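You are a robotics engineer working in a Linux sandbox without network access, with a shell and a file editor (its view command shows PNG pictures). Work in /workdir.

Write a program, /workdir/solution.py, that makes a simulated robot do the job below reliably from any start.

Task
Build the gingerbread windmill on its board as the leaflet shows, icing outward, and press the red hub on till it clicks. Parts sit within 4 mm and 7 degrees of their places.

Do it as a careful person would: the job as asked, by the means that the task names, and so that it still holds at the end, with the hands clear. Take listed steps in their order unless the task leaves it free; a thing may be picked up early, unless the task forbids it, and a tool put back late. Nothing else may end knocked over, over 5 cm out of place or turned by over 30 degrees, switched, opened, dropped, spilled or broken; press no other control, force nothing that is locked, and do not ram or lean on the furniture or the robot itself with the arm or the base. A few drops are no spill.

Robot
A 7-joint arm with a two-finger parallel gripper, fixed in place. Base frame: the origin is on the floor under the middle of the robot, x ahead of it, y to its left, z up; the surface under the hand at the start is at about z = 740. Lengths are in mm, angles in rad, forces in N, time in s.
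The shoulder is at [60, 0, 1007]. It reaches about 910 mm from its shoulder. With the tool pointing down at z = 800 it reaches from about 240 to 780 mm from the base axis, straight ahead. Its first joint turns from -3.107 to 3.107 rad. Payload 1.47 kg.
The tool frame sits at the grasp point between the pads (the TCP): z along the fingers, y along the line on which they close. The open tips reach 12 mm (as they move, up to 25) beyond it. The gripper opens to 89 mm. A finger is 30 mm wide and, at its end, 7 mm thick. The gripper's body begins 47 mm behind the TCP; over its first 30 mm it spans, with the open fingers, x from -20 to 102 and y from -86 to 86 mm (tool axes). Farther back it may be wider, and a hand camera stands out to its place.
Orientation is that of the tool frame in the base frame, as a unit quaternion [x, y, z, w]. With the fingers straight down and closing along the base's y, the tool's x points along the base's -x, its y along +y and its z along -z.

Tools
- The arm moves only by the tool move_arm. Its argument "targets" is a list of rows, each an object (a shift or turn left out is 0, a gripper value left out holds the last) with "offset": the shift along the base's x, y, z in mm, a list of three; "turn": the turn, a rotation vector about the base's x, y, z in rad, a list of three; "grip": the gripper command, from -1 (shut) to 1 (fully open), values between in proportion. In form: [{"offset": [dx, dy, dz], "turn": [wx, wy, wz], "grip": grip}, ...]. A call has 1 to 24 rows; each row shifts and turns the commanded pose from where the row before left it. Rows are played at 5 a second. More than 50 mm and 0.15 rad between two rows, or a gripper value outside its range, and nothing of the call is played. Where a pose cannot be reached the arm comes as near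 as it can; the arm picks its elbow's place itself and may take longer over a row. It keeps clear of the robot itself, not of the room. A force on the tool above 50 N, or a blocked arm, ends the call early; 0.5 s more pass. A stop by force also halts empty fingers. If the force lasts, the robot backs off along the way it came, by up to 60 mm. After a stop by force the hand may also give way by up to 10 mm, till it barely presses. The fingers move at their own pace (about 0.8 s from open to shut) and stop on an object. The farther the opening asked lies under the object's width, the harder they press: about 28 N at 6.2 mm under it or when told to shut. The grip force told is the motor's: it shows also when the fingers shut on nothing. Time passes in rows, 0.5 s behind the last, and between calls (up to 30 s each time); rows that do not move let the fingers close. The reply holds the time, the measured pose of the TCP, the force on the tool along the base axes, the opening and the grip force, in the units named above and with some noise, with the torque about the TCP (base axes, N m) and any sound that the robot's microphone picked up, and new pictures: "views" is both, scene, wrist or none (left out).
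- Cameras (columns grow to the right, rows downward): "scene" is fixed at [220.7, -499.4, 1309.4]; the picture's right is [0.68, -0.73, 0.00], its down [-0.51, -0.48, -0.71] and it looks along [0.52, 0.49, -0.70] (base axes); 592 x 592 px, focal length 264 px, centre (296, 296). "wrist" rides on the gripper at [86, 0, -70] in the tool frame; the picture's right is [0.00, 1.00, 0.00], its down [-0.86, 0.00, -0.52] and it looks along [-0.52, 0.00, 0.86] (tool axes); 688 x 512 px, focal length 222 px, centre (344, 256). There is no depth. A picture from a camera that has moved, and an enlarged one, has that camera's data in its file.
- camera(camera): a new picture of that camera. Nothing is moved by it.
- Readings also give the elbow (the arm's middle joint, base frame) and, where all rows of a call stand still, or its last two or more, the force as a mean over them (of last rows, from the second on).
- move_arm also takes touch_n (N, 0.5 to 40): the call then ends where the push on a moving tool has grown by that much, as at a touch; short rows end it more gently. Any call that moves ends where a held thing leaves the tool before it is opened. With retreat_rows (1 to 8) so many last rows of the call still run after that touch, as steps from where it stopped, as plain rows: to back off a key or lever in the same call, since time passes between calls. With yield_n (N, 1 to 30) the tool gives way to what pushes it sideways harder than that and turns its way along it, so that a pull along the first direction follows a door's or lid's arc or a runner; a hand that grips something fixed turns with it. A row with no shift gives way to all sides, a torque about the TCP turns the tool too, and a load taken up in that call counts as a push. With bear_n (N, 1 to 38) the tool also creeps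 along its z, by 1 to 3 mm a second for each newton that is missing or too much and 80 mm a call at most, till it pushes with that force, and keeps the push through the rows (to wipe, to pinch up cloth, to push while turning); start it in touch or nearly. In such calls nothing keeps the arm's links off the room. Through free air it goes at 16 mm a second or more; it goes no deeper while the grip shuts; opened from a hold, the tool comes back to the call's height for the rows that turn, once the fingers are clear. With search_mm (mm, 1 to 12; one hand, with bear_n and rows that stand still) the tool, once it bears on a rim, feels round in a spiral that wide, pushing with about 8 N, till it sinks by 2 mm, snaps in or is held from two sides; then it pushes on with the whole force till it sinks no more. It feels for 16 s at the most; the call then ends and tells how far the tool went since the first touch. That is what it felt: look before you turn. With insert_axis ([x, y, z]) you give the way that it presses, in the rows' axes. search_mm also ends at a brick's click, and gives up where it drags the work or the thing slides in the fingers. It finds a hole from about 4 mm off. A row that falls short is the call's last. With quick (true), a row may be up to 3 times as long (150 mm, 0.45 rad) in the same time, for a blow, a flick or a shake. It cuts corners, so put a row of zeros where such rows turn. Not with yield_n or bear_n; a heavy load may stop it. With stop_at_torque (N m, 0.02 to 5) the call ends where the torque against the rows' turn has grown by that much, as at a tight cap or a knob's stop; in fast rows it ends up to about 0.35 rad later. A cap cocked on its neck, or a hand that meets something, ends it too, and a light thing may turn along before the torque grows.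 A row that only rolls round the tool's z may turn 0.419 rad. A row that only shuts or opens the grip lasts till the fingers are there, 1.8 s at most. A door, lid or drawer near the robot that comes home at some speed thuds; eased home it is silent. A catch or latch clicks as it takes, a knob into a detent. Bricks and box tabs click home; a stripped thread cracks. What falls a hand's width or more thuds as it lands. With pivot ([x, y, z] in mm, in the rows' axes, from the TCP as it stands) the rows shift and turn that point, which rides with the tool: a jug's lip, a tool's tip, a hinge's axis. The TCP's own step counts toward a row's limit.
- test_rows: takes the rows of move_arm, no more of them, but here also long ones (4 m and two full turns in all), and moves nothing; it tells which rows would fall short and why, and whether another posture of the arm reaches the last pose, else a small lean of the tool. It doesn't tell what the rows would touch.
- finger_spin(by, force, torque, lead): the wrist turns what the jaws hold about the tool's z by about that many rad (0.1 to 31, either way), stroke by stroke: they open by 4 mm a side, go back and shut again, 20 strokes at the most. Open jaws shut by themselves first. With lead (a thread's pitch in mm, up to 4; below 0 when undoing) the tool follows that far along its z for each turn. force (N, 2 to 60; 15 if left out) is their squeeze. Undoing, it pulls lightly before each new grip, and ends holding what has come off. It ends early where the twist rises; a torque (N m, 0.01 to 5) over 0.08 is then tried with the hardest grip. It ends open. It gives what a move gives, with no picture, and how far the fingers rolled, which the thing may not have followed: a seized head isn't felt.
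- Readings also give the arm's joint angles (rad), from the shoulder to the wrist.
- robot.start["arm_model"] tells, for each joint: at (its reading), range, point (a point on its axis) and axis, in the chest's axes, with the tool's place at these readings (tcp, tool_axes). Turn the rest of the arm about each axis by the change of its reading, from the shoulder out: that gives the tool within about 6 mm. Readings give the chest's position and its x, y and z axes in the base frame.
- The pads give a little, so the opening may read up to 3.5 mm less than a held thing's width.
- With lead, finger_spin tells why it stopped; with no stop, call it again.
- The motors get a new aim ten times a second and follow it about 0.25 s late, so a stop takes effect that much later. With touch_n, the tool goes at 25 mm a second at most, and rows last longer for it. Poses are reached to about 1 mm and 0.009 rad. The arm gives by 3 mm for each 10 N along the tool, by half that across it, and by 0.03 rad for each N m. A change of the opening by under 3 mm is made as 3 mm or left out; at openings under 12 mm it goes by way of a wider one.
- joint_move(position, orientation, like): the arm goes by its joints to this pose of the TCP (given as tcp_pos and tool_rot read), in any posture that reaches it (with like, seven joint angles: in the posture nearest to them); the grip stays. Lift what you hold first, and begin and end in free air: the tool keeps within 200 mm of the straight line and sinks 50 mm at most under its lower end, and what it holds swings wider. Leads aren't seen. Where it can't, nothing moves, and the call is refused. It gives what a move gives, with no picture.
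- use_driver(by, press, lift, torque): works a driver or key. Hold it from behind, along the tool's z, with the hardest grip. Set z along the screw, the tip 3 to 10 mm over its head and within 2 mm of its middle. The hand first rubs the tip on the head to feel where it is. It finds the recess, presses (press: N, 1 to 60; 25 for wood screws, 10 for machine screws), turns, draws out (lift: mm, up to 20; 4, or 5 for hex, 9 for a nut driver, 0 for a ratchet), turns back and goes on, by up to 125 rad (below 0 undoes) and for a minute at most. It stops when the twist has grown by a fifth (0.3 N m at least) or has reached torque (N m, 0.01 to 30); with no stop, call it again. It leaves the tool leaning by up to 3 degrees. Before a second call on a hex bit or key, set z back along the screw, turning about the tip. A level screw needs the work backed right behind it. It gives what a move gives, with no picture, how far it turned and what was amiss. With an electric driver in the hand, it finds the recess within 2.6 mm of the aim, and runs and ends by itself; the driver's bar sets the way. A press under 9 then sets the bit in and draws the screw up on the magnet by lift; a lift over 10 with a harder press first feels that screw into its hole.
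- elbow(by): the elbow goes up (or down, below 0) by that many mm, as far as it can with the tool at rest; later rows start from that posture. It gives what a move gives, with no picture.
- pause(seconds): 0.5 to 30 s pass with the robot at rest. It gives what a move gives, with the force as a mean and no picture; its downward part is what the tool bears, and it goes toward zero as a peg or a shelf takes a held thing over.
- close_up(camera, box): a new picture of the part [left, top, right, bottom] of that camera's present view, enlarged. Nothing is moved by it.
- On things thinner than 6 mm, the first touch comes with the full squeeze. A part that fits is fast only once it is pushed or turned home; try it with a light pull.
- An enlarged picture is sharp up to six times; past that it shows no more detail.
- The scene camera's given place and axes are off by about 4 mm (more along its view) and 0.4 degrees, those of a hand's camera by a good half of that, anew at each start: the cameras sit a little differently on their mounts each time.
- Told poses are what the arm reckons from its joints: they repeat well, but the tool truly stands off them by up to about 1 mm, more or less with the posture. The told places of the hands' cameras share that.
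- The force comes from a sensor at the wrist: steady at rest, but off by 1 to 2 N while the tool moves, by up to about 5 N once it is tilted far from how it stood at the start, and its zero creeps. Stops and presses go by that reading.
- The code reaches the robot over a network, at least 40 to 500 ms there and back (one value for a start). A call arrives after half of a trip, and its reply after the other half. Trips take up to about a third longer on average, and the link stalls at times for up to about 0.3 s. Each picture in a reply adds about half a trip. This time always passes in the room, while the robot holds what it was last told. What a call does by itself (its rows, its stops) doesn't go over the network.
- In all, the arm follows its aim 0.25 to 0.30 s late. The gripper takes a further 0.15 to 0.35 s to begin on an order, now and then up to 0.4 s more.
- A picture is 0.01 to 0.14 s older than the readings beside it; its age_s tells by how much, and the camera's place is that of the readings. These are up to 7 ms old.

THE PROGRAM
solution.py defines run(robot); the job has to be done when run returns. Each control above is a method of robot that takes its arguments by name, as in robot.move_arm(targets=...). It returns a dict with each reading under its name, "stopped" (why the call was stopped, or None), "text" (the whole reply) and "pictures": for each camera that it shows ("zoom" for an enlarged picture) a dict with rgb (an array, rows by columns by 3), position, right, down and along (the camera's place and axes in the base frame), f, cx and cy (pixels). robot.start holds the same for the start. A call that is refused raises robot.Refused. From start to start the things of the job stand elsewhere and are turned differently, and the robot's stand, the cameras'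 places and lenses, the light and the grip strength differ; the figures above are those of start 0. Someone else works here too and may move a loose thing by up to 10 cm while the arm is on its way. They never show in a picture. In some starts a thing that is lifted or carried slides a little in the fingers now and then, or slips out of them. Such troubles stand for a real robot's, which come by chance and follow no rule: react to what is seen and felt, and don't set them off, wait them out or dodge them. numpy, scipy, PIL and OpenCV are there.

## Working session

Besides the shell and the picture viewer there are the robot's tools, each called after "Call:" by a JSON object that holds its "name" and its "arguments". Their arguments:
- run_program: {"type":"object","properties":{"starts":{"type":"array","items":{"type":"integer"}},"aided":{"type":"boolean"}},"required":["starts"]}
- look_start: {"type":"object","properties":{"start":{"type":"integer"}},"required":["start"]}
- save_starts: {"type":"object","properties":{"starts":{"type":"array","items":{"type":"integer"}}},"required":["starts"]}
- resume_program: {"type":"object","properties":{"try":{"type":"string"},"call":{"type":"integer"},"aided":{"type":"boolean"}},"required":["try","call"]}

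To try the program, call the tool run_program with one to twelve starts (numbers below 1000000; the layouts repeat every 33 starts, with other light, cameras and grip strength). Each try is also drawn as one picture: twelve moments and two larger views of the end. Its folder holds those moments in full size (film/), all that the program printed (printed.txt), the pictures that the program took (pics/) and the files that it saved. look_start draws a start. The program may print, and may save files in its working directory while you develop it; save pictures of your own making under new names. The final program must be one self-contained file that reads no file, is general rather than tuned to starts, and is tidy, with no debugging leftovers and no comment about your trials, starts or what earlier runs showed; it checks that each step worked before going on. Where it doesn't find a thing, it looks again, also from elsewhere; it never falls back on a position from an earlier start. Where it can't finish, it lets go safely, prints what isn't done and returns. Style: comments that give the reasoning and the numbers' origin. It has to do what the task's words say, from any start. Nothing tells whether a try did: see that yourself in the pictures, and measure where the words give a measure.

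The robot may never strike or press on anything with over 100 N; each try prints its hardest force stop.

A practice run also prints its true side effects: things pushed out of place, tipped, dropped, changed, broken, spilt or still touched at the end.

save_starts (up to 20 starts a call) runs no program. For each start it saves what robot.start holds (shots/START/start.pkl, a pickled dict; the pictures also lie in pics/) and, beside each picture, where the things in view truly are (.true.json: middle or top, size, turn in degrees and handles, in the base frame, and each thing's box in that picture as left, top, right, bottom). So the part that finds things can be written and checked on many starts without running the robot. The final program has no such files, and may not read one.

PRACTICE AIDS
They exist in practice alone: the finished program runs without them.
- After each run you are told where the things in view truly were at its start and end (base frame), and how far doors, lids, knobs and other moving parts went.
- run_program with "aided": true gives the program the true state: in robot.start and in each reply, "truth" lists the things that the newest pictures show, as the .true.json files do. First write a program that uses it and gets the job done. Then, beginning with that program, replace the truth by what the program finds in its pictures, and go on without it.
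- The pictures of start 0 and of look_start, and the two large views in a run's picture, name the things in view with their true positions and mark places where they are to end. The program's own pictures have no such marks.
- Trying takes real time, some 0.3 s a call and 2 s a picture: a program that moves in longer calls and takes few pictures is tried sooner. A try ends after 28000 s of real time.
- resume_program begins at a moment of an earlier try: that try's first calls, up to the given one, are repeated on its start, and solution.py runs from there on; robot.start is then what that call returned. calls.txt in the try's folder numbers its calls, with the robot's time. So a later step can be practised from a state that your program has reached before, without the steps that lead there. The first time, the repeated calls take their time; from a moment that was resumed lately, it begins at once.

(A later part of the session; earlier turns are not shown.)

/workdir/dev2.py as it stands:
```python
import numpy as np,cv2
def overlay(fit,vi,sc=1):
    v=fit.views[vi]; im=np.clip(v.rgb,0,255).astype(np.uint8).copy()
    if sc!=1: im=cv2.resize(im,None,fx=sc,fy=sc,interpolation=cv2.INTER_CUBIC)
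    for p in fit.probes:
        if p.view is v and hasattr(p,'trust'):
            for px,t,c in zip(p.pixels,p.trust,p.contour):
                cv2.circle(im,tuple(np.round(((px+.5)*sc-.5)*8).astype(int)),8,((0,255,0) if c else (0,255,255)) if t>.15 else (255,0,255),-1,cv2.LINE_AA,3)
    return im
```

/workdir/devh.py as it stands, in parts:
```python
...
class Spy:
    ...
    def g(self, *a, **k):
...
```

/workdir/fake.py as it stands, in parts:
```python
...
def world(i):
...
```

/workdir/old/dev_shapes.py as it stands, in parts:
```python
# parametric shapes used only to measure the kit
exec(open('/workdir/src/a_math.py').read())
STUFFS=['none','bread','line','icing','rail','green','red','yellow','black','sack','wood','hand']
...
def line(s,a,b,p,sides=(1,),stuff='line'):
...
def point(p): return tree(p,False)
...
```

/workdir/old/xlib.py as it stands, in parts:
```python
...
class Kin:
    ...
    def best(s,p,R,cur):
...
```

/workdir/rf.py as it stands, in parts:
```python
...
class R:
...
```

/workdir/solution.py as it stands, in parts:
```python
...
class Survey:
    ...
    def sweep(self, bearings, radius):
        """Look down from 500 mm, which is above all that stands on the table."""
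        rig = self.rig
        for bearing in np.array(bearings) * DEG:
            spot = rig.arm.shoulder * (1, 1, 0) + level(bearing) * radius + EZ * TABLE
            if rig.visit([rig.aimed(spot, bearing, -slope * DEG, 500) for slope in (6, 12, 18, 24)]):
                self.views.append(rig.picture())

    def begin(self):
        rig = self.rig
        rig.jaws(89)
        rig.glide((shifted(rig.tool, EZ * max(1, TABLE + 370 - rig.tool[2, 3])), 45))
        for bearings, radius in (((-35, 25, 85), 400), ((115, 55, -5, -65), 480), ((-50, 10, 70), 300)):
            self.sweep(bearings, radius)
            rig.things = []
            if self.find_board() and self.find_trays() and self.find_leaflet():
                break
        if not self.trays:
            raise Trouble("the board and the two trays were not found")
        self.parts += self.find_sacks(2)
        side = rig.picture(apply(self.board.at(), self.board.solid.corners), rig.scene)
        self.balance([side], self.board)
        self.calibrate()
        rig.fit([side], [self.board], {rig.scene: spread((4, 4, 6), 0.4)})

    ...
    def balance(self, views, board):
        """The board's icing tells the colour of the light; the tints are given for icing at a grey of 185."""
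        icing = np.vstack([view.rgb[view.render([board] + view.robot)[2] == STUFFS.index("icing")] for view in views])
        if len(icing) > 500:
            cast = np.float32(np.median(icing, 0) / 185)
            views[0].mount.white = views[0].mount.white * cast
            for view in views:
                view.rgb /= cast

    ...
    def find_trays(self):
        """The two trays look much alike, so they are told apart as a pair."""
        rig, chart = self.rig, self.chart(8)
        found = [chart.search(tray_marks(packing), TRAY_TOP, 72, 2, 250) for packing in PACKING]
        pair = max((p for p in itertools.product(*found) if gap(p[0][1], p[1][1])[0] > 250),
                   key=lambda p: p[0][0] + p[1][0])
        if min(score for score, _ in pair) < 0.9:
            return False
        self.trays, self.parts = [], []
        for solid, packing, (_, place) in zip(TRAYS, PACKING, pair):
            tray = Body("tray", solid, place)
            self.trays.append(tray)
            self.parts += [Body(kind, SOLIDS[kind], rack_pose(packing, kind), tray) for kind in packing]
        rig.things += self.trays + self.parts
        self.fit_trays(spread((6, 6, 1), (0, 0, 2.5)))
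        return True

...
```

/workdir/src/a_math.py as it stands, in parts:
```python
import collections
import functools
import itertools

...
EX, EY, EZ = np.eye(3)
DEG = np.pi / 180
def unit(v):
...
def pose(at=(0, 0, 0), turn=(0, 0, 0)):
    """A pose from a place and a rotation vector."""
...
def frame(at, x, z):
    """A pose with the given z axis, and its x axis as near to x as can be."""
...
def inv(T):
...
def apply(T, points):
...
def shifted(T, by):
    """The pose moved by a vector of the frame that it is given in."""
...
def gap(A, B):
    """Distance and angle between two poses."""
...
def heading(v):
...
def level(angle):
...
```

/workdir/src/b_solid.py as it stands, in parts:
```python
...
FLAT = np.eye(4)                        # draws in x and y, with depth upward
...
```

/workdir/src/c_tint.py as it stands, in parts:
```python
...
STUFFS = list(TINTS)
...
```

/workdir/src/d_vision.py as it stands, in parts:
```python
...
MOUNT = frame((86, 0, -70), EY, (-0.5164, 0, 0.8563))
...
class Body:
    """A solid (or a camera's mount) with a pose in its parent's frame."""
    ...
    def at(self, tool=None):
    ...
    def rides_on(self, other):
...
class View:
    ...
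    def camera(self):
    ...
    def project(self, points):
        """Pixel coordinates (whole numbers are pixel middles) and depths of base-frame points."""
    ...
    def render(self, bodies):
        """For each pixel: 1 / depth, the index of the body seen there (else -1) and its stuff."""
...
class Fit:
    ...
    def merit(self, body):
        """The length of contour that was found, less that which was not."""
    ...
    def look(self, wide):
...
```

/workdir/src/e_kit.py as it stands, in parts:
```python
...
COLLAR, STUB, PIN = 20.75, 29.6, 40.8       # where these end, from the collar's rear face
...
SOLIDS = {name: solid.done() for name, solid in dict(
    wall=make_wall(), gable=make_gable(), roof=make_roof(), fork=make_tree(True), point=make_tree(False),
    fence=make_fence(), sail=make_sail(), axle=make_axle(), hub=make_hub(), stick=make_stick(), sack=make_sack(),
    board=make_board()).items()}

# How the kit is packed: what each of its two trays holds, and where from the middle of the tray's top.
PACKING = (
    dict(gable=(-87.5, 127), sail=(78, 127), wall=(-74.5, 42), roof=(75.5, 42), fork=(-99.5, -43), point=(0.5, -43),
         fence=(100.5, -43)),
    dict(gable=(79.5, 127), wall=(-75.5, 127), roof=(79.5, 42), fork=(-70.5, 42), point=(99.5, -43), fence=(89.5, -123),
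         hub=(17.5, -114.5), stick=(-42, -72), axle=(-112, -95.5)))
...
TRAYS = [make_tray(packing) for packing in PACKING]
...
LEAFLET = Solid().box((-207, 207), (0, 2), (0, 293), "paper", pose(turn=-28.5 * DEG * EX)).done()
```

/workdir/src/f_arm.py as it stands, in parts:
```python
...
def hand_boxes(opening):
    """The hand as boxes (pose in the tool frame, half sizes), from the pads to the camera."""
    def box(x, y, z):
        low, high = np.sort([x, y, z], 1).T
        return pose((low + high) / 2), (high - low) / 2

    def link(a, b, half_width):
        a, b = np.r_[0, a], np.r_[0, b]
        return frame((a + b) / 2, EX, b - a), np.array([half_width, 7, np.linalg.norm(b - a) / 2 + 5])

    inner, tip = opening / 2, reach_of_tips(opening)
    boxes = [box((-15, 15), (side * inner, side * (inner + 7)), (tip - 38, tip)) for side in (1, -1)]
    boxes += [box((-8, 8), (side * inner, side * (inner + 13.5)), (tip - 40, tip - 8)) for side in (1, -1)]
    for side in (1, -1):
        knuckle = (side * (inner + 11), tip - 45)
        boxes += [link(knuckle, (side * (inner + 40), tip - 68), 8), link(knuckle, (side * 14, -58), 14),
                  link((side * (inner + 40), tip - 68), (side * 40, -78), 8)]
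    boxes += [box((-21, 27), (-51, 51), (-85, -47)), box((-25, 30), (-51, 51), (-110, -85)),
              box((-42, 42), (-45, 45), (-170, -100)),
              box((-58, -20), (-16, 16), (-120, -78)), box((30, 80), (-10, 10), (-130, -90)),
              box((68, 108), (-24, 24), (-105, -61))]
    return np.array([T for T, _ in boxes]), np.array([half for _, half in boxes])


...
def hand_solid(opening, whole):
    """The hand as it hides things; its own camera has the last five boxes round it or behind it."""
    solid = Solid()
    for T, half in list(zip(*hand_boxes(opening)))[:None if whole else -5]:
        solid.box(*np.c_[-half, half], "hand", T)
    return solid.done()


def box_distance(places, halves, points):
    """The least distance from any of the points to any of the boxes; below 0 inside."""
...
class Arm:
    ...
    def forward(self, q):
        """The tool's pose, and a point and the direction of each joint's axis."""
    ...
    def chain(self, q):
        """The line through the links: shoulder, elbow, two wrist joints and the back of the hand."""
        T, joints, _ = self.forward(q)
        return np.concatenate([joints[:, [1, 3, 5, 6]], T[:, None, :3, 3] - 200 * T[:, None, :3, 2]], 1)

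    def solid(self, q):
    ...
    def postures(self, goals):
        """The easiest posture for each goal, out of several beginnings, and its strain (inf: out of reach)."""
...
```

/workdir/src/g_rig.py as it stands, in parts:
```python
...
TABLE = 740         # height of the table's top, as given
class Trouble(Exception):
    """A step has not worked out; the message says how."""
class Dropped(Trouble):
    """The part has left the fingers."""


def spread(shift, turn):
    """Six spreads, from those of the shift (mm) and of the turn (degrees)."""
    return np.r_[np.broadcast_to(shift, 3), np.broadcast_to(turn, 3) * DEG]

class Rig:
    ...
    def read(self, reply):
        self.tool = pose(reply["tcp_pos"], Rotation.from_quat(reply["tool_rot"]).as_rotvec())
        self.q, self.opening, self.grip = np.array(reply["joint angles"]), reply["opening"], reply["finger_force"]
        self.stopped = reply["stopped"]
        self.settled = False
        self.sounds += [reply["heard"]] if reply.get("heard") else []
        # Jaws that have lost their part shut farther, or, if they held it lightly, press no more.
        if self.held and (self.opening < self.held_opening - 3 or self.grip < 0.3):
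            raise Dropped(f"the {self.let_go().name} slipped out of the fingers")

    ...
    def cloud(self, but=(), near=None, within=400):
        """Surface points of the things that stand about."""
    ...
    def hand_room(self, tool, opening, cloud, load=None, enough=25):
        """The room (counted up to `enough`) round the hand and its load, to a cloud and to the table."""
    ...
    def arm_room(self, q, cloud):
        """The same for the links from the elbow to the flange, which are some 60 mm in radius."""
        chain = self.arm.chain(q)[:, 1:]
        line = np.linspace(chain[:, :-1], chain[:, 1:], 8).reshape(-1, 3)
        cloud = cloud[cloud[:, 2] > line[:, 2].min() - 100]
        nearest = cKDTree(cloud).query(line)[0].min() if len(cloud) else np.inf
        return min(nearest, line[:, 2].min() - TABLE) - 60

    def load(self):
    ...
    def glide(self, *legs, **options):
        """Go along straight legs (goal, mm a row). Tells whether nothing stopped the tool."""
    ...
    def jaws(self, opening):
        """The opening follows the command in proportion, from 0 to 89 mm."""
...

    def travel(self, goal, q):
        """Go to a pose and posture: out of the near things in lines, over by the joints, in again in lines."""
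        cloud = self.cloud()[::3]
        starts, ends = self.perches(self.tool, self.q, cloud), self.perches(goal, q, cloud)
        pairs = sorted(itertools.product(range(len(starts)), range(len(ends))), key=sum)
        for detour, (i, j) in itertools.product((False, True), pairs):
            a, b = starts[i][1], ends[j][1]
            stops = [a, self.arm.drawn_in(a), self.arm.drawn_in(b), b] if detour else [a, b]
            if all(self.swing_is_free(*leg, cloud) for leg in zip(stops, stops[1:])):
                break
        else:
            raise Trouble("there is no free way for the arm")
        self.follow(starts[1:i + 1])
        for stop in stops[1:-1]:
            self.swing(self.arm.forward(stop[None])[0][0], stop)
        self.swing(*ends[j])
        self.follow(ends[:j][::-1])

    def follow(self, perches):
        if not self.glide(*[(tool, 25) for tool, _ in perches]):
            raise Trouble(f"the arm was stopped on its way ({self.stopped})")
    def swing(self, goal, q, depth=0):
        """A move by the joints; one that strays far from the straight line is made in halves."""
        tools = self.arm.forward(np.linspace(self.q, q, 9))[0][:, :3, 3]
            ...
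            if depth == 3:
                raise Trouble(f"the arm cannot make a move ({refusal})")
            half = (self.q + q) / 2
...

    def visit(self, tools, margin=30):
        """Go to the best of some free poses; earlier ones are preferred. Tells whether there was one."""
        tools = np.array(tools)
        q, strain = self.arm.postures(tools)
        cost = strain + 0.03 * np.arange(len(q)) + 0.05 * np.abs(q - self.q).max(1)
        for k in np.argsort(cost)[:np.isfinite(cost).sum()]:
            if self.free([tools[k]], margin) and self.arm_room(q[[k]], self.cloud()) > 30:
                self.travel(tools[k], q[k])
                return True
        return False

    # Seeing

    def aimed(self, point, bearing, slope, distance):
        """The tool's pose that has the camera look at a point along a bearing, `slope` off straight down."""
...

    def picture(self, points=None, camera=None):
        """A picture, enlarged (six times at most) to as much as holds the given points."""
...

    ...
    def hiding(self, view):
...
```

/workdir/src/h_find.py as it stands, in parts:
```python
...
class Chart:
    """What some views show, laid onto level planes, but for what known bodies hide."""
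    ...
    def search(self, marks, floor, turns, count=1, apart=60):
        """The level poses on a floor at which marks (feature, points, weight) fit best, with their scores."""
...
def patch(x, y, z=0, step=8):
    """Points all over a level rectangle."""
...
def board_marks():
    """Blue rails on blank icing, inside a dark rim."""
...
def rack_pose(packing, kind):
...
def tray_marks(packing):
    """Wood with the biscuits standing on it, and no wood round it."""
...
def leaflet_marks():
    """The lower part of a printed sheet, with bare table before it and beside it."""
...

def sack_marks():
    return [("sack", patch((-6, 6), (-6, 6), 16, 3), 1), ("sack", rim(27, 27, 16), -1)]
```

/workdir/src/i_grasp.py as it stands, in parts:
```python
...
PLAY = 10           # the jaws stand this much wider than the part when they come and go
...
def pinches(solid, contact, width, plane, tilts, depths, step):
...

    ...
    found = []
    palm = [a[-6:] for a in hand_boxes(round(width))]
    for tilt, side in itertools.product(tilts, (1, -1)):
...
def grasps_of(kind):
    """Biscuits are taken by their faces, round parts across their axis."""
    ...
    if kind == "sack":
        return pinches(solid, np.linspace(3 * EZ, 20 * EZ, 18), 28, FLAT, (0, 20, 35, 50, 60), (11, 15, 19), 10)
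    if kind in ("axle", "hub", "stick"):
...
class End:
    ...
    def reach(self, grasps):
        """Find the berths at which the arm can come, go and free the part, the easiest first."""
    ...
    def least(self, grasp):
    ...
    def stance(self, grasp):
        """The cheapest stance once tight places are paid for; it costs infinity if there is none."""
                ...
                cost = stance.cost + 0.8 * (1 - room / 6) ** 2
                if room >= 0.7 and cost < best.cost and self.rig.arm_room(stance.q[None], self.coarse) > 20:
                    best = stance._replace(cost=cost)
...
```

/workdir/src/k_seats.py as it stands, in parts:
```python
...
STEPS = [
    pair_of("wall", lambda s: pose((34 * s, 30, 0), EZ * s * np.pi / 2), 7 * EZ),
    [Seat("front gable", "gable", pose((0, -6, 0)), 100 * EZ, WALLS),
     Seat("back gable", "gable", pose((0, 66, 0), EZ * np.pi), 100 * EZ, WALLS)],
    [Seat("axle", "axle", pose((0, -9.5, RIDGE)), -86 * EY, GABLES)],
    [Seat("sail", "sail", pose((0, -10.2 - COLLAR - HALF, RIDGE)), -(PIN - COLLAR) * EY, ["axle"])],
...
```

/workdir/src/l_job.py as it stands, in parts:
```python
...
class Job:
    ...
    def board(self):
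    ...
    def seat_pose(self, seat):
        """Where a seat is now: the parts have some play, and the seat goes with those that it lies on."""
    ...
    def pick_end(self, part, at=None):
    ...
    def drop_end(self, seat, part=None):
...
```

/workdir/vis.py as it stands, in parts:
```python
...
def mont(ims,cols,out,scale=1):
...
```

```bash
cd /workdir; sleep 100; cat v/t9a.txt v/t9b.txt | sort -n | tail -5; cat > t10.py <<'E'
# why no plan: python3 t10.py layout 'seat name'
from fake import *
def setup(i,name,pull=0,turn=0):
    job=world(i); rig=job.rig
    job.board.place=shifted(job.board.place,-pull*unit((job.board.place[:3,3]-rig.arm.shoulder)*(1,1,0)))@pose(turn=EZ*turn*DEG)
    for step in STEPS:
        for seat in sorted(step,key=lambda s:-gap(job.seat_pose(s),pose(rig.arm.shoulder))[0]):
            if seat.name==name: return job,seat
            part=[p for p in job.survey.parts if p.name==seat.kind and p not in job.built.values()][0]
            part.place,part.parent=seat.pose,job.board; job.built[seat.name]=part
def diag(end,G):
    end.reach(G); r=[g for g in G if np.isfinite(end.least(g))]
    ok=[g for g in r[:150] if np.isfinite(end.stance(g).cost)]
    return 'reach %d/%d room %d'%(len(r),len(G),len(ok))+(' best %.2f'%min(g.cost+end.stance(g).cost for g in ok) if ok else ''),ok
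if __name__=='__main__':
  for i,name in zip(sys.argv[1::2],sys.argv[2::2]):
    job,seat=setup(int(i),name); G=grasps_of(seat.kind)
    print(i,name,'seat r %.0f'%np.hypot(*(job.seat_pose(seat)[:2,3]-[60,0])),'drop',diag(job.drop_end(seat),G)[0])
    for p in job.survey.parts:
        if p.name==seat.kind: print('   part r %.0f z %.0f'%(np.hypot(*(p.at()[:2,3]-[60,0])),p.at()[2,3]),diag(job.pick_end(p),G)[0])
E
export OMP_NUM_THREADS=1 OPENBLAS_NUM_THREADS=1; python3 t10.py 2 'right point' 2 'right fence' 3 'left fence' 16 'left fence' 25 'back gable' 25 'right fork' 25 'left fork' & python3 t10.py 8 'front gable' 9 'left sack' 10 'left sack' 16 'right sack' 17 'right sack' 26 'right sack' 20 'right sack' 0 axle > v/b.txt; wait; cat v/b.txt
```

```text
25 52s !! back gable; !! right fork; !! left fork
26 32s !! right sack
27 34s 
28 46s fence righ 2.5
30 58s gable fron 2.8; !! right fence
2 right point seat r 721 drop reach 0/482 room 0
   part r 575 z 748 reach 364/482 room 114 best 0.28
   part r 674 z 748 reach 252/482 room 110 best 0.28
2 right fence seat r 724 drop reach 496/504 room 0
   part r 531 z 748 reach 504/504 room 86 best 0.12
   part r 613 z 748 reach 356/504 room 90 best 0.12
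3 left fence seat r 664 drop reach 504/504 room 0
   part r 542 z 748 reach 452/504 room 78 best 0.12
   part r 489 z 748 reach 504/504 room 86 best 0.12
16 left fence seat r 669 drop reach 504/504 room 0
   part r 521 z 748 reach 468/504 room 81 best 0.12
   part r 565 z 748 reach 376/504 room 90 best 0.12
25 back gable seat r 746 drop reach 0/784 room 0
   part r 774 z 748 reach 238/784 room 46 best 0.72
   part r 809 z 748 reach 234/784 room 129 best 0.48
25 right fork seat r 745 drop reach 232/476 room 0
   part r 643 z 748 reach 294/476 room 98 best 0.20
   part r 643 z 748 reach 284/476 room 123 best 0.20
25 left fork seat r 720 drop reach 0/476 room 0
   part r 745 z 754 reach 108/476 room 0
   part r 643 z 748 reach 284/476 room 123 best 0.20
8 front gable seat r 456 drop reach 784/784 room 112 best 0.06
   part r 528 z 754 reach 784/784 room 112 best 0.06
   part r 776 z 748 reach 294/784 room 147 best 0.30
9 left sack seat r 505 drop reach 96/96 room 2 best 0.99
   part r 564 z 754 reach 96/96 room 2 best 0.96
   part r 451 z 754 reach 78/96 room 11 best 1.01
10 left sack seat r 260 drop reach 96/96 room 0
   part r 643 z 740 reach 96/96 room 36 best 0.10
   part r 480 z 748 reach 96/96 room 45 best 0.10
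16 right sack seat r 548 drop reach 96/96 room 2 best 0.98
   part r 603 z 754 reach 96/96 room 2 best 0.95
   part r 428 z 748 reach 96/96 room 48 best 0.10
17 right sack seat r 261 drop reach 96/96 room 0
   part r 564 z 748 reach 96/96 room 38 best 0.10
   part r 511 z 740 reach 96/96 room 36 best 0.10
26 right sack seat r 569 drop reach 96/96 room 0
   part r 582 z 754 reach 96/96 room 2 best 0.95
   part r 372 z 748 reach 96/96 room 45 best 0.10
20 right sack seat r 428 drop reach 96/96 room 2 best 1.02
   part r 487 z 754 reach 96/96 room 2 best 0.97
   part r 431 z 754 reach 96/96 room 16 best 1.04
0 axle seat r 407 drop reach 475/487 room 14 best 0.32
   part r 410 z 763 reach 408/487 room 124 best 0.03
```

```bash
cd /workdir; cat > t11.py <<'E'
# what binds at the drop
from t10 import *
L=pickle.load(open('leaflets.pkl','rb')); print(sorted(L))
for i,name in zip(sys.argv[1::2],sys.argv[2::2]):
    job,seat=setup(int(i),name); G=grasps_of(seat.kind); rig=job.rig; end=job.drop_end(seat); end.reach(G); rows=[]
    lf=inv(job.board.at())@job.survey.leaflet.at(); print(i,name,'leaflet in board',lf[:3,3],'yaw %.0f'%(heading(lf[:3,0])/DEG), 'shoulder',apply(inv(job.board.at()),rig.arm.shoulder))
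    clouds={t:apply(t.at(),t.solid.cloud) for t in rig.things}
    for g in G:
        for st in end.reachable[id(g)]:
            if not np.isfinite(st.cost): break
            tool=st.berth.pose@g.pose
            rows.append((min(rig.hand_room(tool,g.width+PLAY,end.near,enough=6),rig.arm_room(st.q[None],end.coarse)-20),g,st,tool))
    rows.sort(key=lambda r:-r[0])
    for room,g,st,tool in rows[:5]:
        pl,h=hand_boxes(round(g.width+PLAY)); worst=sorted((box_distance(pl[k:k+1],h[k:k+1],apply(inv(tool),c)),k,t.name) for t,c in clouds.items() for k in range(len(pl)))[:2]
        tb=inv(job.board.at())@tool
        print('  room %.1f full %.1f arm %.0f'%(room,end.room(g,st.berth),rig.arm_room(st.q[None],end.coarse)),'g %.2f st %.2f'%(g.cost,st.cost),'tcp',tb[:3,3],'z',tb[:3,2],'x',tb[:3,0],[(round(a,1),b,c) for a,b,c in worst])
E
export OMP_NUM_THREADS=1 OPENBLAS_NUM_THREADS=1; python3 t11.py 2 'right fence' 3 'left fence' 30 'right fence' 25 'right fork' & python3 t11.py 10 'left sack' 26 'right sack' 16 'right sack' > v/b.txt; wait; cat v/b.txt;  cat v/t9a.txt v/t9b.txt | sort -n | tail -5
```

```text
[0, 1, 2, 3, 4, 6, 8, 9, 10, 14, 15, 18, 19, 20, 24, 25, 27, 31, 32]
2 right fence leaflet in board [150.07 -37.37  -6.67] yaw -90 shoulder [-612.85   32.03  252.9 ]
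  room -28.8 full -11.9 arm -9 g 0.97 st 0.70 tcp [ 93.   -75.    51.95] z [ 0.  0. -1.] x [ 1. -0.  0.] [(-8.2, 12, 'sail'), (3.3, 11, 'sail')]
  room -28.8 full -11.9 arm -9 g 0.97 st 0.70 tcp [ 93.   -75.    51.95] z [ 0.  0. -1.] x [ 1. -0.  0.] [(-8.2, 12, 'sail'), (3.3, 11, 'sail')]
  room -29.5 full -11.9 arm -10 g 0.97 st 2.43 tcp [ 93.   -75.    51.95] z [ 0.  0. -1.] x [-1.  0.  0.] [(-8.2, 12, 'sail'), (-5.1, 15, 'hub')]
  room -29.5 full -11.9 arm -10 g 0.97 st 2.43 tcp [ 93.   -75.    51.95] z [ 0.  0. -1.] x [-1.  0.  0.] [(-8.2, 12, 'sail'), (-5.1, 15, 'hub')]
  room -29.6 full -15.6 arm -10 g 1.93 st 0.18 tcp [ 59.26 -75.    36.8 ] z [ 0.87  0.   -0.5 ] x [0.5  0.   0.87] [(-11.7, 11, 'sail'), (-9.8, 10, 'sail')]
3 left fence leaflet in board [-189.47  -98.7    -8.79] yaw 101 shoulder [508.34 182.91 253.  ]
  room -5.7 full 0.4 arm 14 g 1.43 st 0.03 tcp [-143.    -75.     41.95] z [ 0.  0. -1.] x [-1.  0.  0.] [(4.4, 15, 'leaflet'), (10.0, 0, 'board')]
  room -5.7 full 0.4 arm 14 g 1.43 st 0.03 tcp [-143.    -75.     41.95] z [ 0.  0. -1.] x [-1.  0.  0.] [(4.4, 15, 'leaflet'), (10.0, 0, 'board')]
  room -6.0 full 6.0 arm 14 g 1.43 st 0.34 tcp [-143.    -75.     41.95] z [ 0.  0. -1.] x [ 1. -0.  0.] [(10.0, 0, 'board'), (10.0, 1, 'board')]
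  room -6.0 full 6.0 arm 14 g 1.43 st 0.34 tcp [-143.    -75.     41.95] z [ 0.  0. -1.] x [ 1. -0.  0.] [(10.0, 0, 'board'), (10.0, 1, 'board')]
  room -9.2 full 6.0 arm 11 g 0.96 st 0.00 tcp [-133.    -75.     46.95] z [ 0.  0. -1.] x [-1.  0.  0.] [(13.0, 15, 'leaflet'), (15.0, 0, 'board')]
30 right fence leaflet in board [229.61 -13.32  -6.  ] yaw -93 shoulder [-538.18   31.23  253.  ]
  room -3.4 full 4.1 arm 17 g 1.05 st 3.58 tcp [ 96.16 -75.    51.76] z [-0.26  0.   -0.97] x [-0.97  0.    0.26] [(9.7, 15, 'hub'), (11.0, 12, 'sail')]
  room -3.4 full 4.1 arm 17 g 1.05 st 3.58 tcp [ 96.16 -75.    51.76] z [-0.26  0.   -0.97] x [-0.97 -0.    0.26] [(9.7, 15, 'hub'), (11.0, 12, 'sail')]
  room -3.4 full 4.1 arm 17 g 0.99 st 1.66 tcp [ 96.16 -75.    51.76] z [-0.26  0.   -0.97] x [ 0.97  0.   -0.26] [(11.0, 12, 'sail'), (16.8, 0, 'board')]
  room -3.4 full 4.1 arm 17 g 0.99 st 1.66 tcp [ 96.16 -75.    51.76] z [-0.26  0.   -0.97] x [ 0.97 -0.   -0.26] [(11.0, 12, 'sail'), (16.8, 0, 'board')]
  room -3.9 full 6.0 arm 16 g 1.43 st 0.00 tcp [143.   -75.    41.95] z [ 0.  0. -1.] x [ 1. -0.  0.] [(10.0, 0, 'board'), (10.0, 1, 'board')]
25 right fork leaflet in board [-13.27 111.33  -5.4 ] yaw -3 shoulder [ -85.36 -674.73  252.9 ]
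  room -36.1 full -13.8 arm -16 g 0.67 st 2.18 tcp [100.67  45.    72.7 ] z [ 0.5  -0.   -0.87] x [-0.87  0.   -0.5 ] [(-10.0, 14, 'roof'), (-9.9, 14, 'roof')]
  room -36.1 full -13.8 arm -16 g 0.67 st 2.18 tcp [100.67  45.    72.7 ] z [ 0.5   0.   -0.87] x [-0.87  0.   -0.5 ] [(-10.0, 14, 'roof'), (-9.9, 14, 'roof')]
  room -36.1 full -16.9 arm -16 g 0.79 st 2.18 tcp [100.67  45.    72.7 ] z [ 0.5  -0.   -0.87] x [ 0.87 -0.    0.5 ] [(-15.9, 13, 'roof'), (-6.7, 12, 'roof')]
  room -36.1 full -16.9 arm -16 g 0.79 st 2.18 tcp [100.67  45.    72.7 ] z [ 0.5   0.   -0.87] x [ 0.87 -0.    0.5 ] [(-15.9, 13, 'roof'), (-6.7, 12, 'roof')]
  room -36.5 full -20.9 arm -17 g 1.14 st 2.00 tcp [87.01 45.   76.36] z [ 0.5  -0.   -0.87] x [-0.87  0.   -0.5 ] [(-18.1, 15, 'wall'), (-15.3, 12, 'stick')]
[0, 1, 2, 3, 4, 6, 8, 9, 10, 14, 15, 18, 19, 20, 24, 25, 27, 31, 32]
10 left sack leaflet in board [ 39.32 278.82  -9.96] yaw 13 shoulder [  55.29 -327.56  253.1 ]
  room 2.4 full -0.5 arm 41 g 0.40 st 2.37 tcp [-30.   -93.05  30.37] z [ 0.    0.34 -0.94] x [-0.   -0.94 -0.34] [(2.4, 1, 'board'), (2.4, 0, 'board')]
  room 2.4 full 0.4 arm 25 g 0.40 st 2.28 tcp [-29.17 -83.43  33.79] z [-0.17  0.3  -0.94] x [ 0.47 -0.81 -0.34] [(2.4, 1, 'board'), (2.5, 0, 'board')]
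  room 2.4 full -0.3 arm 30 g 0.40 st 2.69 tcp [-24.47 -91.57  30.37] z [-0.17  0.3  -0.94] x [ 0.47 -0.81 -0.34] [(2.4, 1, 'board'), (2.5, 0, 'board')]
  room 0.7 full 0.7 arm 35 g 0.40 st 2.03 tcp [-30.   -83.66  33.79] z [ 0.    0.34 -0.94] x [-0.   -0.94 -0.34] [(2.4, 1, 'board'), (2.4, 0, 'board')]
  room 0.7 full 0.7 arm 43 g 1.19 st 5.47 tcp [-28.94 -82.61  27.13] z [-0.66  0.38 -0.64] x [-0.56  0.32  0.77] [(0.7, 0, 'board'), (0.7, 1, 'board')]
26 right sack leaflet in board [ -57.99 -222.57   -6.  ] yaw 165 shoulder [124.82 479.04 252.9 ]
  room 2.4 full -0.5 arm 38 g 0.40 st 0.00 tcp [ 30.   -93.05  30.37] z [ 0.    0.34 -0.94] x [-0.   -0.94 -0.34] [(2.4, 0, 'board'), (2.4, 1, 'board')]
  room 2.3 full -0.5 arm 30 g 0.40 st 0.00 tcp [ 24.47 -91.57  30.37] z [ 0.17  0.3  -0.94] x [-0.47 -0.81 -0.34] [(2.3, 1, 'board'), (2.4, 0, 'board')]
  room 2.3 full 0.4 arm 25 g 0.40 st 0.00 tcp [ 29.17 -83.43  33.79] z [ 0.17  0.3  -0.94] x [-0.47 -0.81 -0.34] [(2.3, 1, 'board'), (2.4, 0, 'board')]
  room 1.0 full -0.3 arm 26 g 0.40 st 0.00 tcp [ 35.53 -91.57  30.37] z [-0.17  0.3  -0.94] x [ 0.47 -0.81 -0.34] [(2.4, 1, 'board'), (2.5, 0, 'board')]
  room 0.7 full 0.7 arm 30 g 0.40 st 0.00 tcp [ 30.   -83.66  33.79] z [ 0.    0.34 -0.94] x [-0.   -0.94 -0.34] [(2.4, 0, 'board'), (2.4, 1, 'board')]
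16 right sack leaflet in board [-221.65  -61.42   -6.  ] yaw 105 shoulder [528.59 146.48 252.9 ]
  room 3.1 full 2.5 arm 46 g 0.97 st 0.04 tcp [ 29.62 -82.67  35.97] z [ 0.29  0.5  -0.82] x [-0.41 -0.71 -0.57] [(3.1, 1, 'board'), (3.1, 0, 'board')]
  room 3.1 full 2.6 arm 60 g 0.97 st 0.02 tcp [ 30.   -82.77  35.97] z [ 0.    0.57 -0.82] x [-0.   -0.82 -0.57] [(3.1, 1, 'board'), (3.1, 0, 'board')]
  room 2.4 full -0.5 arm 42 g 0.40 st 0.01 tcp [ 30.   -93.05  30.37] z [ 0.    0.34 -0.94] x [-0.   -0.94 -0.34] [(2.4, 1, 'board'), (2.4, 0, 'board')]
  room 2.3 full 0.4 arm 25 g 0.40 st 0.00 tcp [ 29.17 -83.43  33.79] z [ 0.17  0.3  -0.94] x [-0.47 -0.81 -0.34] [(2.3, 1, 'board'), (2.4, 0, 'board')]
  room 2.3 full -0.5 arm 30 g 0.40 st 0.00 tcp [ 24.47 -91.57  30.37] z [ 0.17  0.3  -0.94] x [-0.47 -0.81 -0.34] [(2.3, 1, 'board'), (2.4, 0, 'board')]
26 32s !! right sack
27 34s 
28 46s fence righ 2.5
30 58s gable fron 2.8; !! right fence
32 64s gable back 2.8; !! right fence
```

```bash
cd /workdir; python3 - <<'E'
from rf import *
from PIL import Image
import json
# overlay hand boxes on scene pictures with the hand in view
ims=[]
for f in ['runs/023_start7/fit027.pkl','runs/023_start7/fit029.pkl','runs/023_start7/fit022.pkl']+sorted(glob.glob('runs/023_start4/fit*.pkl'))[-40::6]:
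    r=R(f)
    for v in r.views:
        if v.mount.name=='scene':
            im=np.clip(v.rgb,0,255).astype(np.uint8).copy()
            pl,h=hand_boxes(7)
            for T,hh in list(zip(pl,h))[-6:]:
                c=np.array(list(itertools.product(*zip(-hh,hh)))); p,_=v.project(apply(v.tool@T,c))
                for a in range(8):
                    for b in (1,2,4):
                        if not a&b: cv2.line(im,tuple(p[a].astype(int)),tuple(p[a|b].astype(int)),(255,0,255),1,cv2.LINE_AA)
            ims.append(im)
print(len(ims)); mont(ims[:6],3,'v/a.png',.9)
E
```

```text
9
```

View /workdir/v/a.png

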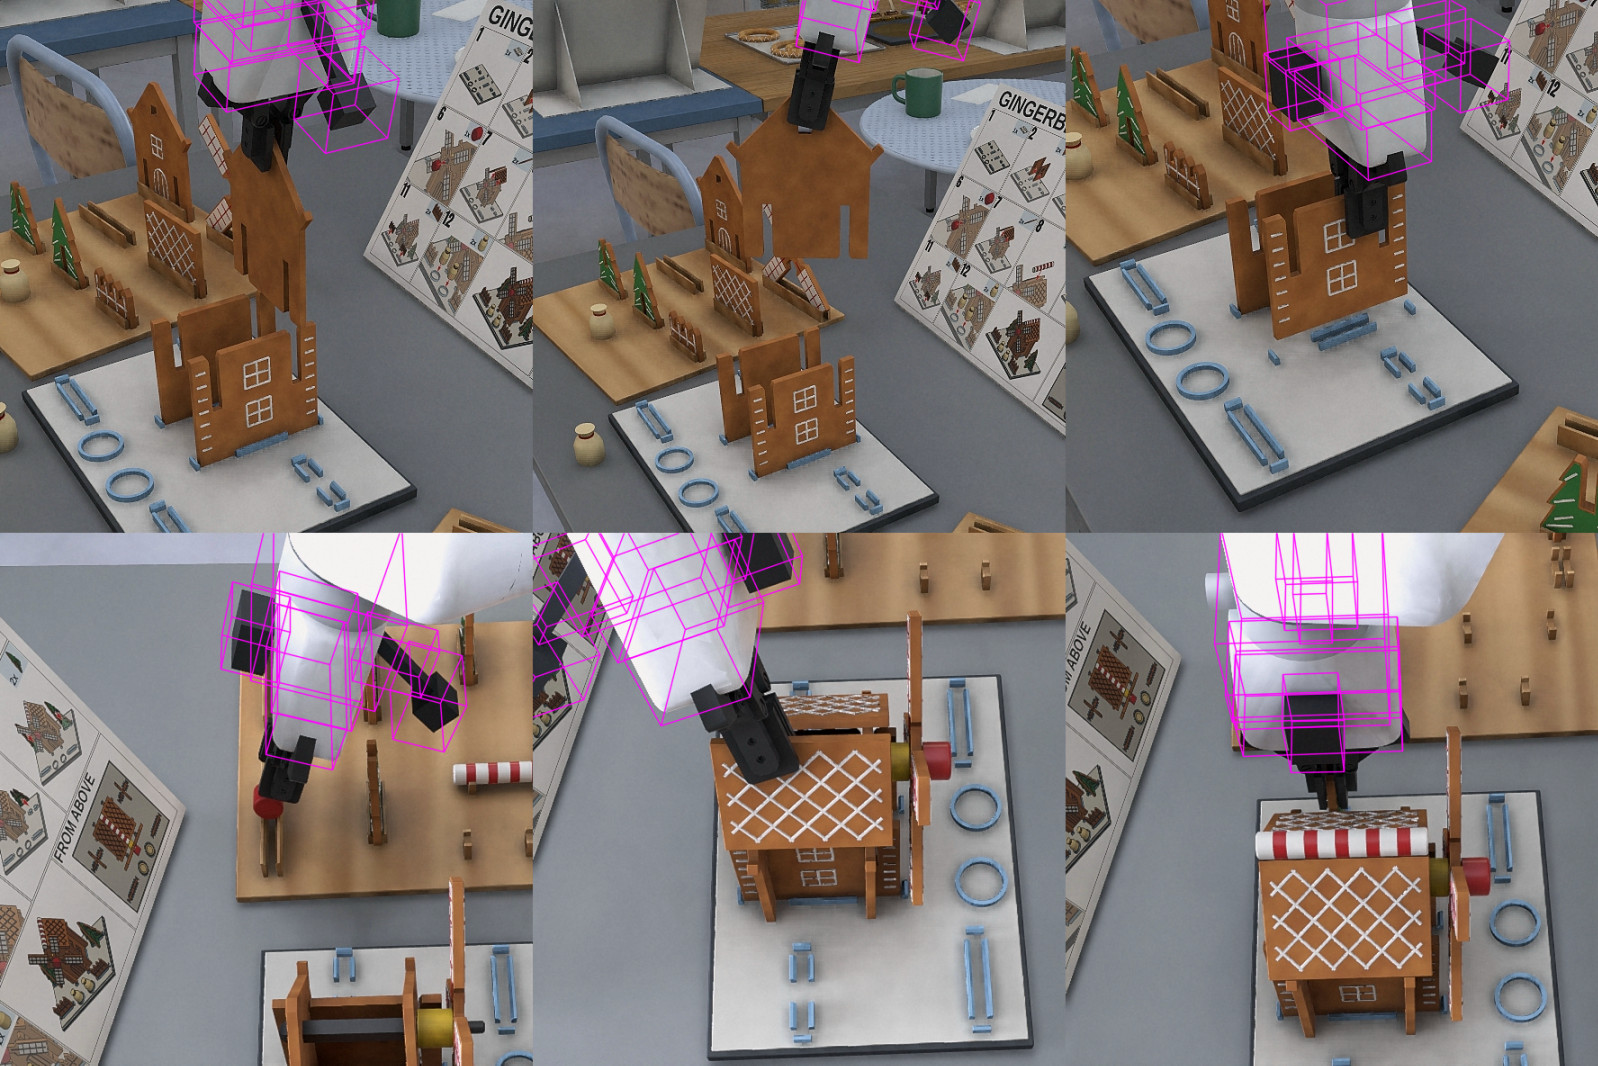

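```bash
cd /workdir; cp -r src old/src_v1; python3 - <<'E'
import re
def sub(f,a,b,n=1):
    s=open(f).read(); assert s.count(a)>=1,(f,a); open(f,'w').write(s.replace(a,b) if n==0 else s.replace(a,b,n))
f='src/f_arm.py'
sub(f,'''    boxes += [box((-21, 27), (-51, 51), (-85, -47)), box((-25, 30), (-51, 51), (-110, -85)),
              box((-42, 42), (-45, 45), (-170, -100)),
''','''    boxes += [box((-21, 27), (-51, 51), (-85, -47)), box((-25, 30), (-50, 50), (-120, -85)),
              box((-39, 39), (-26, 26), (-215, -100)), box((-28, 28), (-42, 42), (-215, -100)),
''')
sub(f,'''"""The hand as boxes (pose in the tool frame, half sizes), from the pads to the camera."""''','''"""The hand as boxes (pose in the tool frame, half sizes): four for the tips, six links, then the body."""''')
sub(f,'''its own camera has the last five boxes round it or behind it."""''','''its own camera sees no more than the fingers and the body's front."""''')
sub(f,'[:None if whole else -5]','[:None if whole else 11]')
sub(f,'''        """The line through the links: shoulder, elbow, two wrist joints and the back of the hand."""
        T, joints, _ = self.forward(q)
        return np.concatenate([joints[:, [1, 3, 5, 6]], T[:, None, :3, 3] - 200 * T[:, None, :3, 2]], 1)''','''        """The line through the links: shoulder, elbow, wrist, and across to the tool's axis."""
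        T, joints, _ = self.forward(q)
        return np.concatenate([joints[:, [1, 3, 5]], T[:, None, :3, 3] - 245 * T[:, None, :3, 2]], 1)''')
f='src/i_grasp.py'
sub(f,'palm = [a[-6:] for a','palm = [a[10:] for a')
sub(f,'28, FLAT, (0, 20, 35, 50, 60), (11, 15, 19), 10)','28, FLAT, range(0, 61, 10), (7, 10, 13, 16), 5)')
sub(f,'self.coarse) > 20:','self.coarse) > 12:')
f='src/g_rig.py'
sub(f,'from the elbow to the flange, which','from the elbow to the hand, which')
E
export OMP_NUM_THREADS=1 OPENBLAS_NUM_THREADS=1
(python3 t9.py 0 2 6 8 10 16 20 22 26 30 32 > v/t9a.txt 2>&1 &) ; timeout 570 python3 t9.py 3 9 17 21 25 29 31 12 28 15 > v/t9b.txt 2>&1; sleep 45; cat v/t9a.txt v/t9b.txt | sort -n
```

```text
Still running in the background as job /tmp/bash_jobs.1000/f48b1da579c0 (pid 4853).
```

```bash
cd /workdir; cat > ed.py <<'E'
def sub(f,a,b):
    f='/workdir/src/'+f if '/' not in f and f[1]=='_' else f
    s=open(f).read(); assert s.count(a)==1,(f,s.count(a),a); open(f,'w').write(s.replace(a,b))
def cut(f,a,b,new):
    "replace from the start of a up to (not including) the start of b"
    f='/workdir/src/'+f if '/' not in f and f[1]=='_' else f
    s=open(f).read(); i=s.index(a); j=len(s) if b is None else s.index(b,i+1); open(f,'w').write(s[:i]+new+s[j:])
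E
python3 - <<'E'
from ed import *
f='g_rig.py'
sub(f,'''    """The part has left the fingers."""
''','''    """The part has left the fingers."""


class Moved(Trouble):
    """The board is not where it was."""
''')
sub(f,'''        # Jaws that have lost their part shut farther, or, if they held it lightly, press no more.
        if self.held and (self.opening < self.held_opening - 3 or self.grip < 0.3):
''','''        if self.held and (self.opening < self.held_opening - 3 or "left the tool" in (self.stopped or "")):
''')
sub(f,'''    def travel(self, goal, q):
        """Go to a pose and posture: out of the near things in lines, over by the joints, in again in lines."""''','''    def travel(self, goal, q, look=None):
        """Go to a pose and posture: out of the near things in lines, over by the joints, in again in lines.

        `look` is called on the way in, two steps before the goal.
        """''')
sub(f,'''range(len(starts)), range(len(ends))), key=sum)''','''range(len(starts)), range(first, len(ends))), key=sum)''')
sub(f,'''        pairs = sorted(itertools''','''        first = min(2, len(ends) - 1) if look else 0
        pairs = sorted(itertools''')
sub(f,'''        self.swing(*ends[j])
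        self.follow(ends[:j][::-1])''','''        self.swing(*ends[j])
        self.follow(ends[first:j][::-1])
        if look:
            look()
        self.follow(ends[:first][::-1])''')
cut(f,'    def visit(','    # Seeing','''    def visit(self, tools, margin=30):
        """Go to the best of some free poses; earlier ones are preferred. Tells whether there was one."""
        tools = np.reshape(tools, (-1, 4, 4))
        q, strain = self.arm.postures(tools)
        cost = strain + 0.03 * np.arange(len(q)) + 0.05 * np.abs(q - self.q).max(1)
        free = (k for k in np.argsort(cost)[:np.isfinite(cost).sum()]
                if self.free([tools[k]], margin) and self.arm_room(q[[k]], self.cloud()) > 30)
        for k in itertools.islice(free, 3):
            with contextlib.suppress(NoWay):
                self.travel(tools[k], q[k])
                return True
        return False

''')
sub(f,'''class Moved(Trouble):''','''class NoWay(Trouble):
    """A move cannot be made; nothing has been touched."""


class Moved(Trouble):''')
sub(f,'''raise Trouble("there is no free way''','''raise NoWay("there is no free way''')
sub(f,'''raise Trouble(f"the arm cannot make a move ({refusal})")''','''raise NoWay(f"the arm cannot make a move ({refusal})") from None''')
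cut(f,'    def aimed(','    def picture(','''    def aimed(self, point, turn, slope, distance, bank=0):
        """The tool's pose that has the camera look at a point.

        The line of sight runs `turn` degrees off the way from the shoulder and `slope` degrees off straight
        down (at -31 the fingers hang plumb); then it is banked sideways.
        """
        ahead = level(heading(point - self.arm.shoulder) + turn * DEG)
        sight = ahead * np.sin(slope * DEG) - EZ * np.cos(slope * DEG)
        return pose(point, ahead * bank * DEG) @ frame(-sight * distance, np.cross(ahead, EZ), sight) @ inv(MOUNT)

''')
sub('a_math.py','import functools\n','import contextlib\nimport functools\n')
f='h_find.py'
cut(f,'def sack_marks',None,'''def attitudes(kind):
    """The ways in which a part can rest on a level floor, with its middle over the origin."""
    solid = SOLIDS[kind]
    for pitch in dict(sack=(0, 90), stick=(0,), axle=(-4.5,)).get(kind, (0, 90, -90)):
        T = pose(turn=EX * pitch * DEG) @ pose(-solid.middle)
        yield shifted(T, -EZ * apply(T, solid.cloud)[:, 2].min())


def part_marks(kind, attitude):
    """A part's main colour all over it, and none of that colour round it."""
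    stuff = dict(fork="green", point="green", axle="yellow", hub="red", stick="red", sack="sack").get(kind, "bread")
    points = apply(attitude, SOLIDS[kind].cloud)
    around = patch(*np.c_[points.min(0) - 20, points.max(0) + 20][:2], min(points[:, 2].mean(), 16), 4)
    around = around[np.abs(cKDTree(points[:, :2]).query(around[:, :2])[0] - 14) < 4]
    if kind == "axle":
        collar = np.abs(SOLIDS[kind].cloud[:, 1] + COLLAR / 2) < COLLAR / 2
        return [(stuff, points[collar], 0.7), ("dark", points[~collar], 0.5), (stuff, around, -1)]
    return [(stuff, points, 1), (stuff, around, -1)]
''')
E
cat > src/j_survey.py <<'E'

# -------------------------------------------------------- surveying the table

BOARD_TOP, TRAY_TOP = TABLE + 14, TABLE + 8
# Bearings (degrees) and distance from the shoulder of the spots from which the whole table is looked over.
SWEEPS = ((-35, 25, 85), 400), ((115, 55, -5, -65), 480), ((-50, 10, 70), 300)


class Survey:
    """Finds the board, the trays with their parts, the leaflet and the sacks, and finds things again."""

    def __init__(self, rig):
        self.rig = rig
        self.board, self.trays, self.parts = Body("board", SOLIDS["board"], np.eye(4)), [], []

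    def begin(self):
        rig, views = self.rig, []
        rig.jaws(89)
        rig.glide((shifted(rig.tool, EZ * max(1, TABLE + 370 - rig.tool[2, 3])), 45))
        for sweep in SWEEPS:
            views += self.sweep(*sweep)
            rig.things, self.trays = [self.board], []
            if self.find_board(views, rig.arm.shoulder, 900) and self.find_trays(views) and self.find_leaflet(views):
                break
        if not self.trays:
            raise Trouble("the board and the two trays were not found")
        for place in self.likely_places("sack", views, self.board.at()[:3, 3], 750, 2, upright=True):
            self.add(Body("sack", SOLIDS["sack"], place))
        self.calibrate()
        self.fit_trays(views, spread((3, 3, 0.5), (0, 0, 1)))

    def add(self, part):
        self.parts.append(part)
        self.rig.things.append(part)
        return part

    def riders(self, base):
        """A tray or the board, and all that stands on it."""
        return [thing for thing in self.rig.things if thing.rides_on(base)]

    # Looking

    def sweep(self, bearings, radius):
        """Look down from 500 mm, which is above all that stands on the table."""
        rig, views = self.rig, []
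        for bearing in bearings:
            spot = rig.arm.shoulder * (1, 1, 0) + level(bearing * DEG) * radius + EZ * TABLE
            if rig.visit([rig.aimed(spot, 0, -slope, 500) for slope in (6, 12, 18, 24)]):
                views.append(rig.picture())
        return views

    def look_round(self, spot, size, margin):
        """Pictures of all within `size` of a spot, from three sides and by the scene camera."""
        rig, views = self.rig, []
        area = spot + size * np.array(list(itertools.product((-1, 1), (-1, 1), (-0.2, 0.7))))
        for bank in (22, 0, -22):
            if rig.visit([rig.aimed(spot, 0, slope, distance, bank)
                          for distance in (280, 380, 480) for slope in (0, -15, 15, -30, 30, 42)], margin):
                views.append(rig.picture(area))
        return views + [rig.picture(area, rig.scene)]

    def balance(self, views):
        """The board's icing tells the colour of the light; the tints are given for icing at a grey of 185."""
        icing = np.vstack([view.rgb[view.render([self.board] + view.robot)[2] == STUFFS.index("icing")] for view in views])
        if len(icing) > 500:
            cast = np.float32(np.median(icing, 0) / 185)
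            views[0].mount.white = views[0].mount.white * cast
            for view in views:
                view.rgb /= cast

    # The large things

    def find_board(self, views, centre, reach):
        rig, board, riders = self.rig, self.board, self.riders(self.board)
        chart = Chart(views, lambda view: [t for t in rig.hiding(view) if t not in riders], centre, reach, 6)
        built = [("bread", apply(t.place, t.solid.cloud[::12]), 0.2) for t in riders if t.name in ("wall", "gable")]
        for _, board.place in chart.search(board_marks() + built, BOARD_TOP, 120, 2):
            if not self.trays:
                self.balance(views)
            if rig.fit(views, riders, {board: spread((5, 5, 1), (0, 0, 2))}).support[board] > 0.4:
                return True
        return False

    def board_stays(self, view):
        """Whether a picture shows the board where it was, if it shows enough of it."""
        before = self.board.place
        fit = self.rig.fit([view], self.riders(self.board), {self.board: spread((3, 3, 1), (0, 0, 1))})
        (shift, turn), self.board.place = gap(before, self.board.place), before
        return fit.length[self.board] < 300 or (fit.support[self.board] > 0.4 and shift < 5 and turn < 2 * DEG)

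    def watch_board(self):
        if not self.board_stays(self.rig.picture(apply(self.board.at(), self.board.solid.corners))):
            raise Moved("the board is not where it was")

    def follow_board(self):
        """Find the board again. It is moved by 100 mm at most, so the hand keeps 120 mm from where things stood."""
        before = self.board.place
        if not self.find_board(self.look_round(before[:3, 3], 270, 120), before[:3, 3], 330):
            self.board.place = before
            raise Trouble("the board was not found again")

    def find_trays(self, views):
        """The two trays look much alike, so they are told apart as a pair."""
        rig = self.rig
        chart = Chart(views, rig.hiding, self.board.at()[:3, 3], 750, 8)
        found = [chart.search(tray_marks(packing), TRAY_TOP, 72, 2, 250) for packing in PACKING]
        pair = max((p for p in itertools.product(*found) if gap(p[0][1], p[1][1])[0] > 250),
                   key=lambda p: p[0][0] + p[1][0])
        if min(score for score, _ in pair) < 0.9:
            return False
        self.trays, self.parts = [Body("tray", solid, place) for solid, (_, place) in zip(TRAYS, pair)], []
        rig.things += self.trays
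        for tray, packing in zip(self.trays, PACKING):
            for kind in packing:
                self.add(Body(kind, SOLIDS[kind], rack_pose(packing, kind), tray))
        self.fit_trays(views, spread((6, 6, 1), (0, 0, 2.5)))
        return True

    def fit_trays(self, views, doubt):
        for tray in self.trays:
            self.rig.fit(views, self.riders(tray), {tray: doubt})

    def find_leaflet(self, views):
        """The leaflet stands near the board, and in the arm's way."""
        rig, found = self.rig, []
        chart = Chart(views, rig.hiding, self.board.at()[:3, 3], 750, 8)
        for score, place in chart.search(leaflet_marks(), TRAY_TOP, 72, 3, 150):
            if gap(place, self.board.at())[0] < 450:
                leaflet = Body("leaflet", LEAFLET, place)
                fit = rig.fit(views, [leaflet], {leaflet: spread((15, 10, 1), (0, 0, 3))})
                if fit.support[leaflet] > 0.45:
                    found.append((score + fit.support[leaflet] * min(1, fit.length[leaflet] / 400), leaflet))
        if found:
            rig.things.append(max(found, key=lambda f: f[0])[1])
        return bool(found)

    def calibrate(self):
        """The cameras' true places: the bare board must lie still when seen from all sides."""
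        rig, board = self.rig, self.board
        for _ in range(3):
            views, sides, middle = [], [], board.at()[:3, 3]
            for turn, slope, bank in ((0, 15, 0), (0, -15, 35), (90, -31, 0), (180, -31, 0), (-90, -31, 0), (0, -15, -35)):
                if rig.visit([rig.aimed(middle, turn + aside, slope + lean, distance, bank)
                              for distance in (220, 280) for aside, lean in ((0, 0), (30, 0), (-30, 0), (0, 15), (0, -15))]):
                    if len(views) in (1, 3):
                        sides.append(rig.picture(apply(board.at(), board.solid.corners), rig.scene))
                    views.append(rig.picture())
            before = board.place
            rig.fit(views, [board], {board: spread((4, 4, 1.5), (0.1, 0.1, 1)), rig.wrist: spread(2.5, 0.25)}, passes=4)
            if len(views) > 3 and all(self.board_stays(view) for view in views):
                self.balance(sides)
                if rig.fit(sides, [board], {rig.scene: spread((4, 4, 6), 0.4)}).support[board] > 0.4:
                    return
            rig.wrist.place, board.place = MOUNT, before
            self.follow_board()
        raise Trouble("the board was not seen well enough to set up the cameras")

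    # Loose parts

    def base_under(self, point):
        """The tray or the board that lies under a point; None for the bare table."""
        return next((base for base in self.trays + [self.board]
                     if np.all(np.abs(apply(inv(base.at()), point)[:2]) < base.solid.high[:2] + 3)), None)

    def likely_places(self, kind, views, centre, reach, count, but=None, upright=False):
        """Poses in which a part of this kind, resting on what lies there, would explain the pictures best."""
        open_to_view = self.trays + [self.board, but]
        chart = Chart(views, lambda view: [t for t in self.rig.hiding(view) if t not in open_to_view], centre, reach, 4)
        places = []
        for attitude in list(attitudes(kind))[:1 if upright else None]:
            round_in_plan = abs(attitude[2, AXES[kind]]) > 0.9 if kind in AXES else False
            for score, place in chart.search(part_marks(kind, attitude), TABLE + 6, 1 if round_in_plan else 36, count, 30):
                base = self.base_under(place[:3, 3])
                place[2, 3] = base.at()[2, 3] if base else TABLE
                places += [(score, place @ attitude)] if score > 0.2 else []
        return [place for _, place in sorted(places, key=lambda p: -p[0])]

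    def make_out(self, part, spot, guesses=()):
        """Look closely round a spot, and give the part the pose there that explains most of its contour."""
        rig, found, before = self.rig, [], part.place
        views = self.look_round(np.r_[spot[:2], TRAY_TOP], 150, 50)
        tries = [(place, spread((8, 2, 2), 3)) for place in guesses]
        tries += [(place, spread(4, 7)) for place in self.likely_places(part.name, views, spot, 260, 2, part)]
        for part.place, doubt in tries:
            rig.fit(views, [part], {part: doubt})
            fit = rig.fit(views, [part], {part: doubt / 2})
            if fit.support[part] > 0.5 and fit.cover[part] > 0.55 and fit.length[part] > 60:
                found.append((fit.merit(part), part.place))
        part.place = max(found, key=lambda f: f[0])[1] if found else before
        return bool(found)

    def locate(self, part, spot, guesses=()):
        """Find a loose part: near a spot first, then all over the table."""
        part.place, part.parent = part.at(), None
        views, sweeps, spots = [], list(SWEEPS), [spot]
        while not any(self.make_out(part, spot, guesses) for spot in spots):
            if not sweeps:
                raise Trouble(f"a {part.name} was not found")
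            views += self.sweep(*sweeps.pop(0))
            places = self.likely_places(part.name, views, self.board.at()[:3, 3], 750, 1, part)
            spots, guesses = [place[:3, 3] for place in places[:1]], ()
        part.parent = self.base_under(apply(part.place, part.solid.middle))
        if part.parent:
            part.place = inv(part.parent.at()) @ part.place
E
python3 - <<'E'
from ed import *
sub('e_kit.py','''# How the kit is packed''','''AXES = dict(hub=1, stick=1, sack=2)     # the round parts, and which of their own axes they are round about

# How the kit is packed''')
E
cat v/t9a.txt v/t9b.txt | sort -n
```

```text
0 47s axle axle 3.4
2 73s !! right point; !! right fence
3 53s 
6 86s sack righ 2.3; sack left 2.4
8 78s !! front gable
9 87s !! left sack
10 98s sack left 2.3; sack righ 2.8
12 52s 
16 51s 
17 98s sack left 3.1
20 91s sack righ 2.8
21 92s sack righ 2.7
22 44s !! right sack
25 71s !! back gable; !! right fork; !! left fork
26 36s 
29 51s 
31 42s 
```

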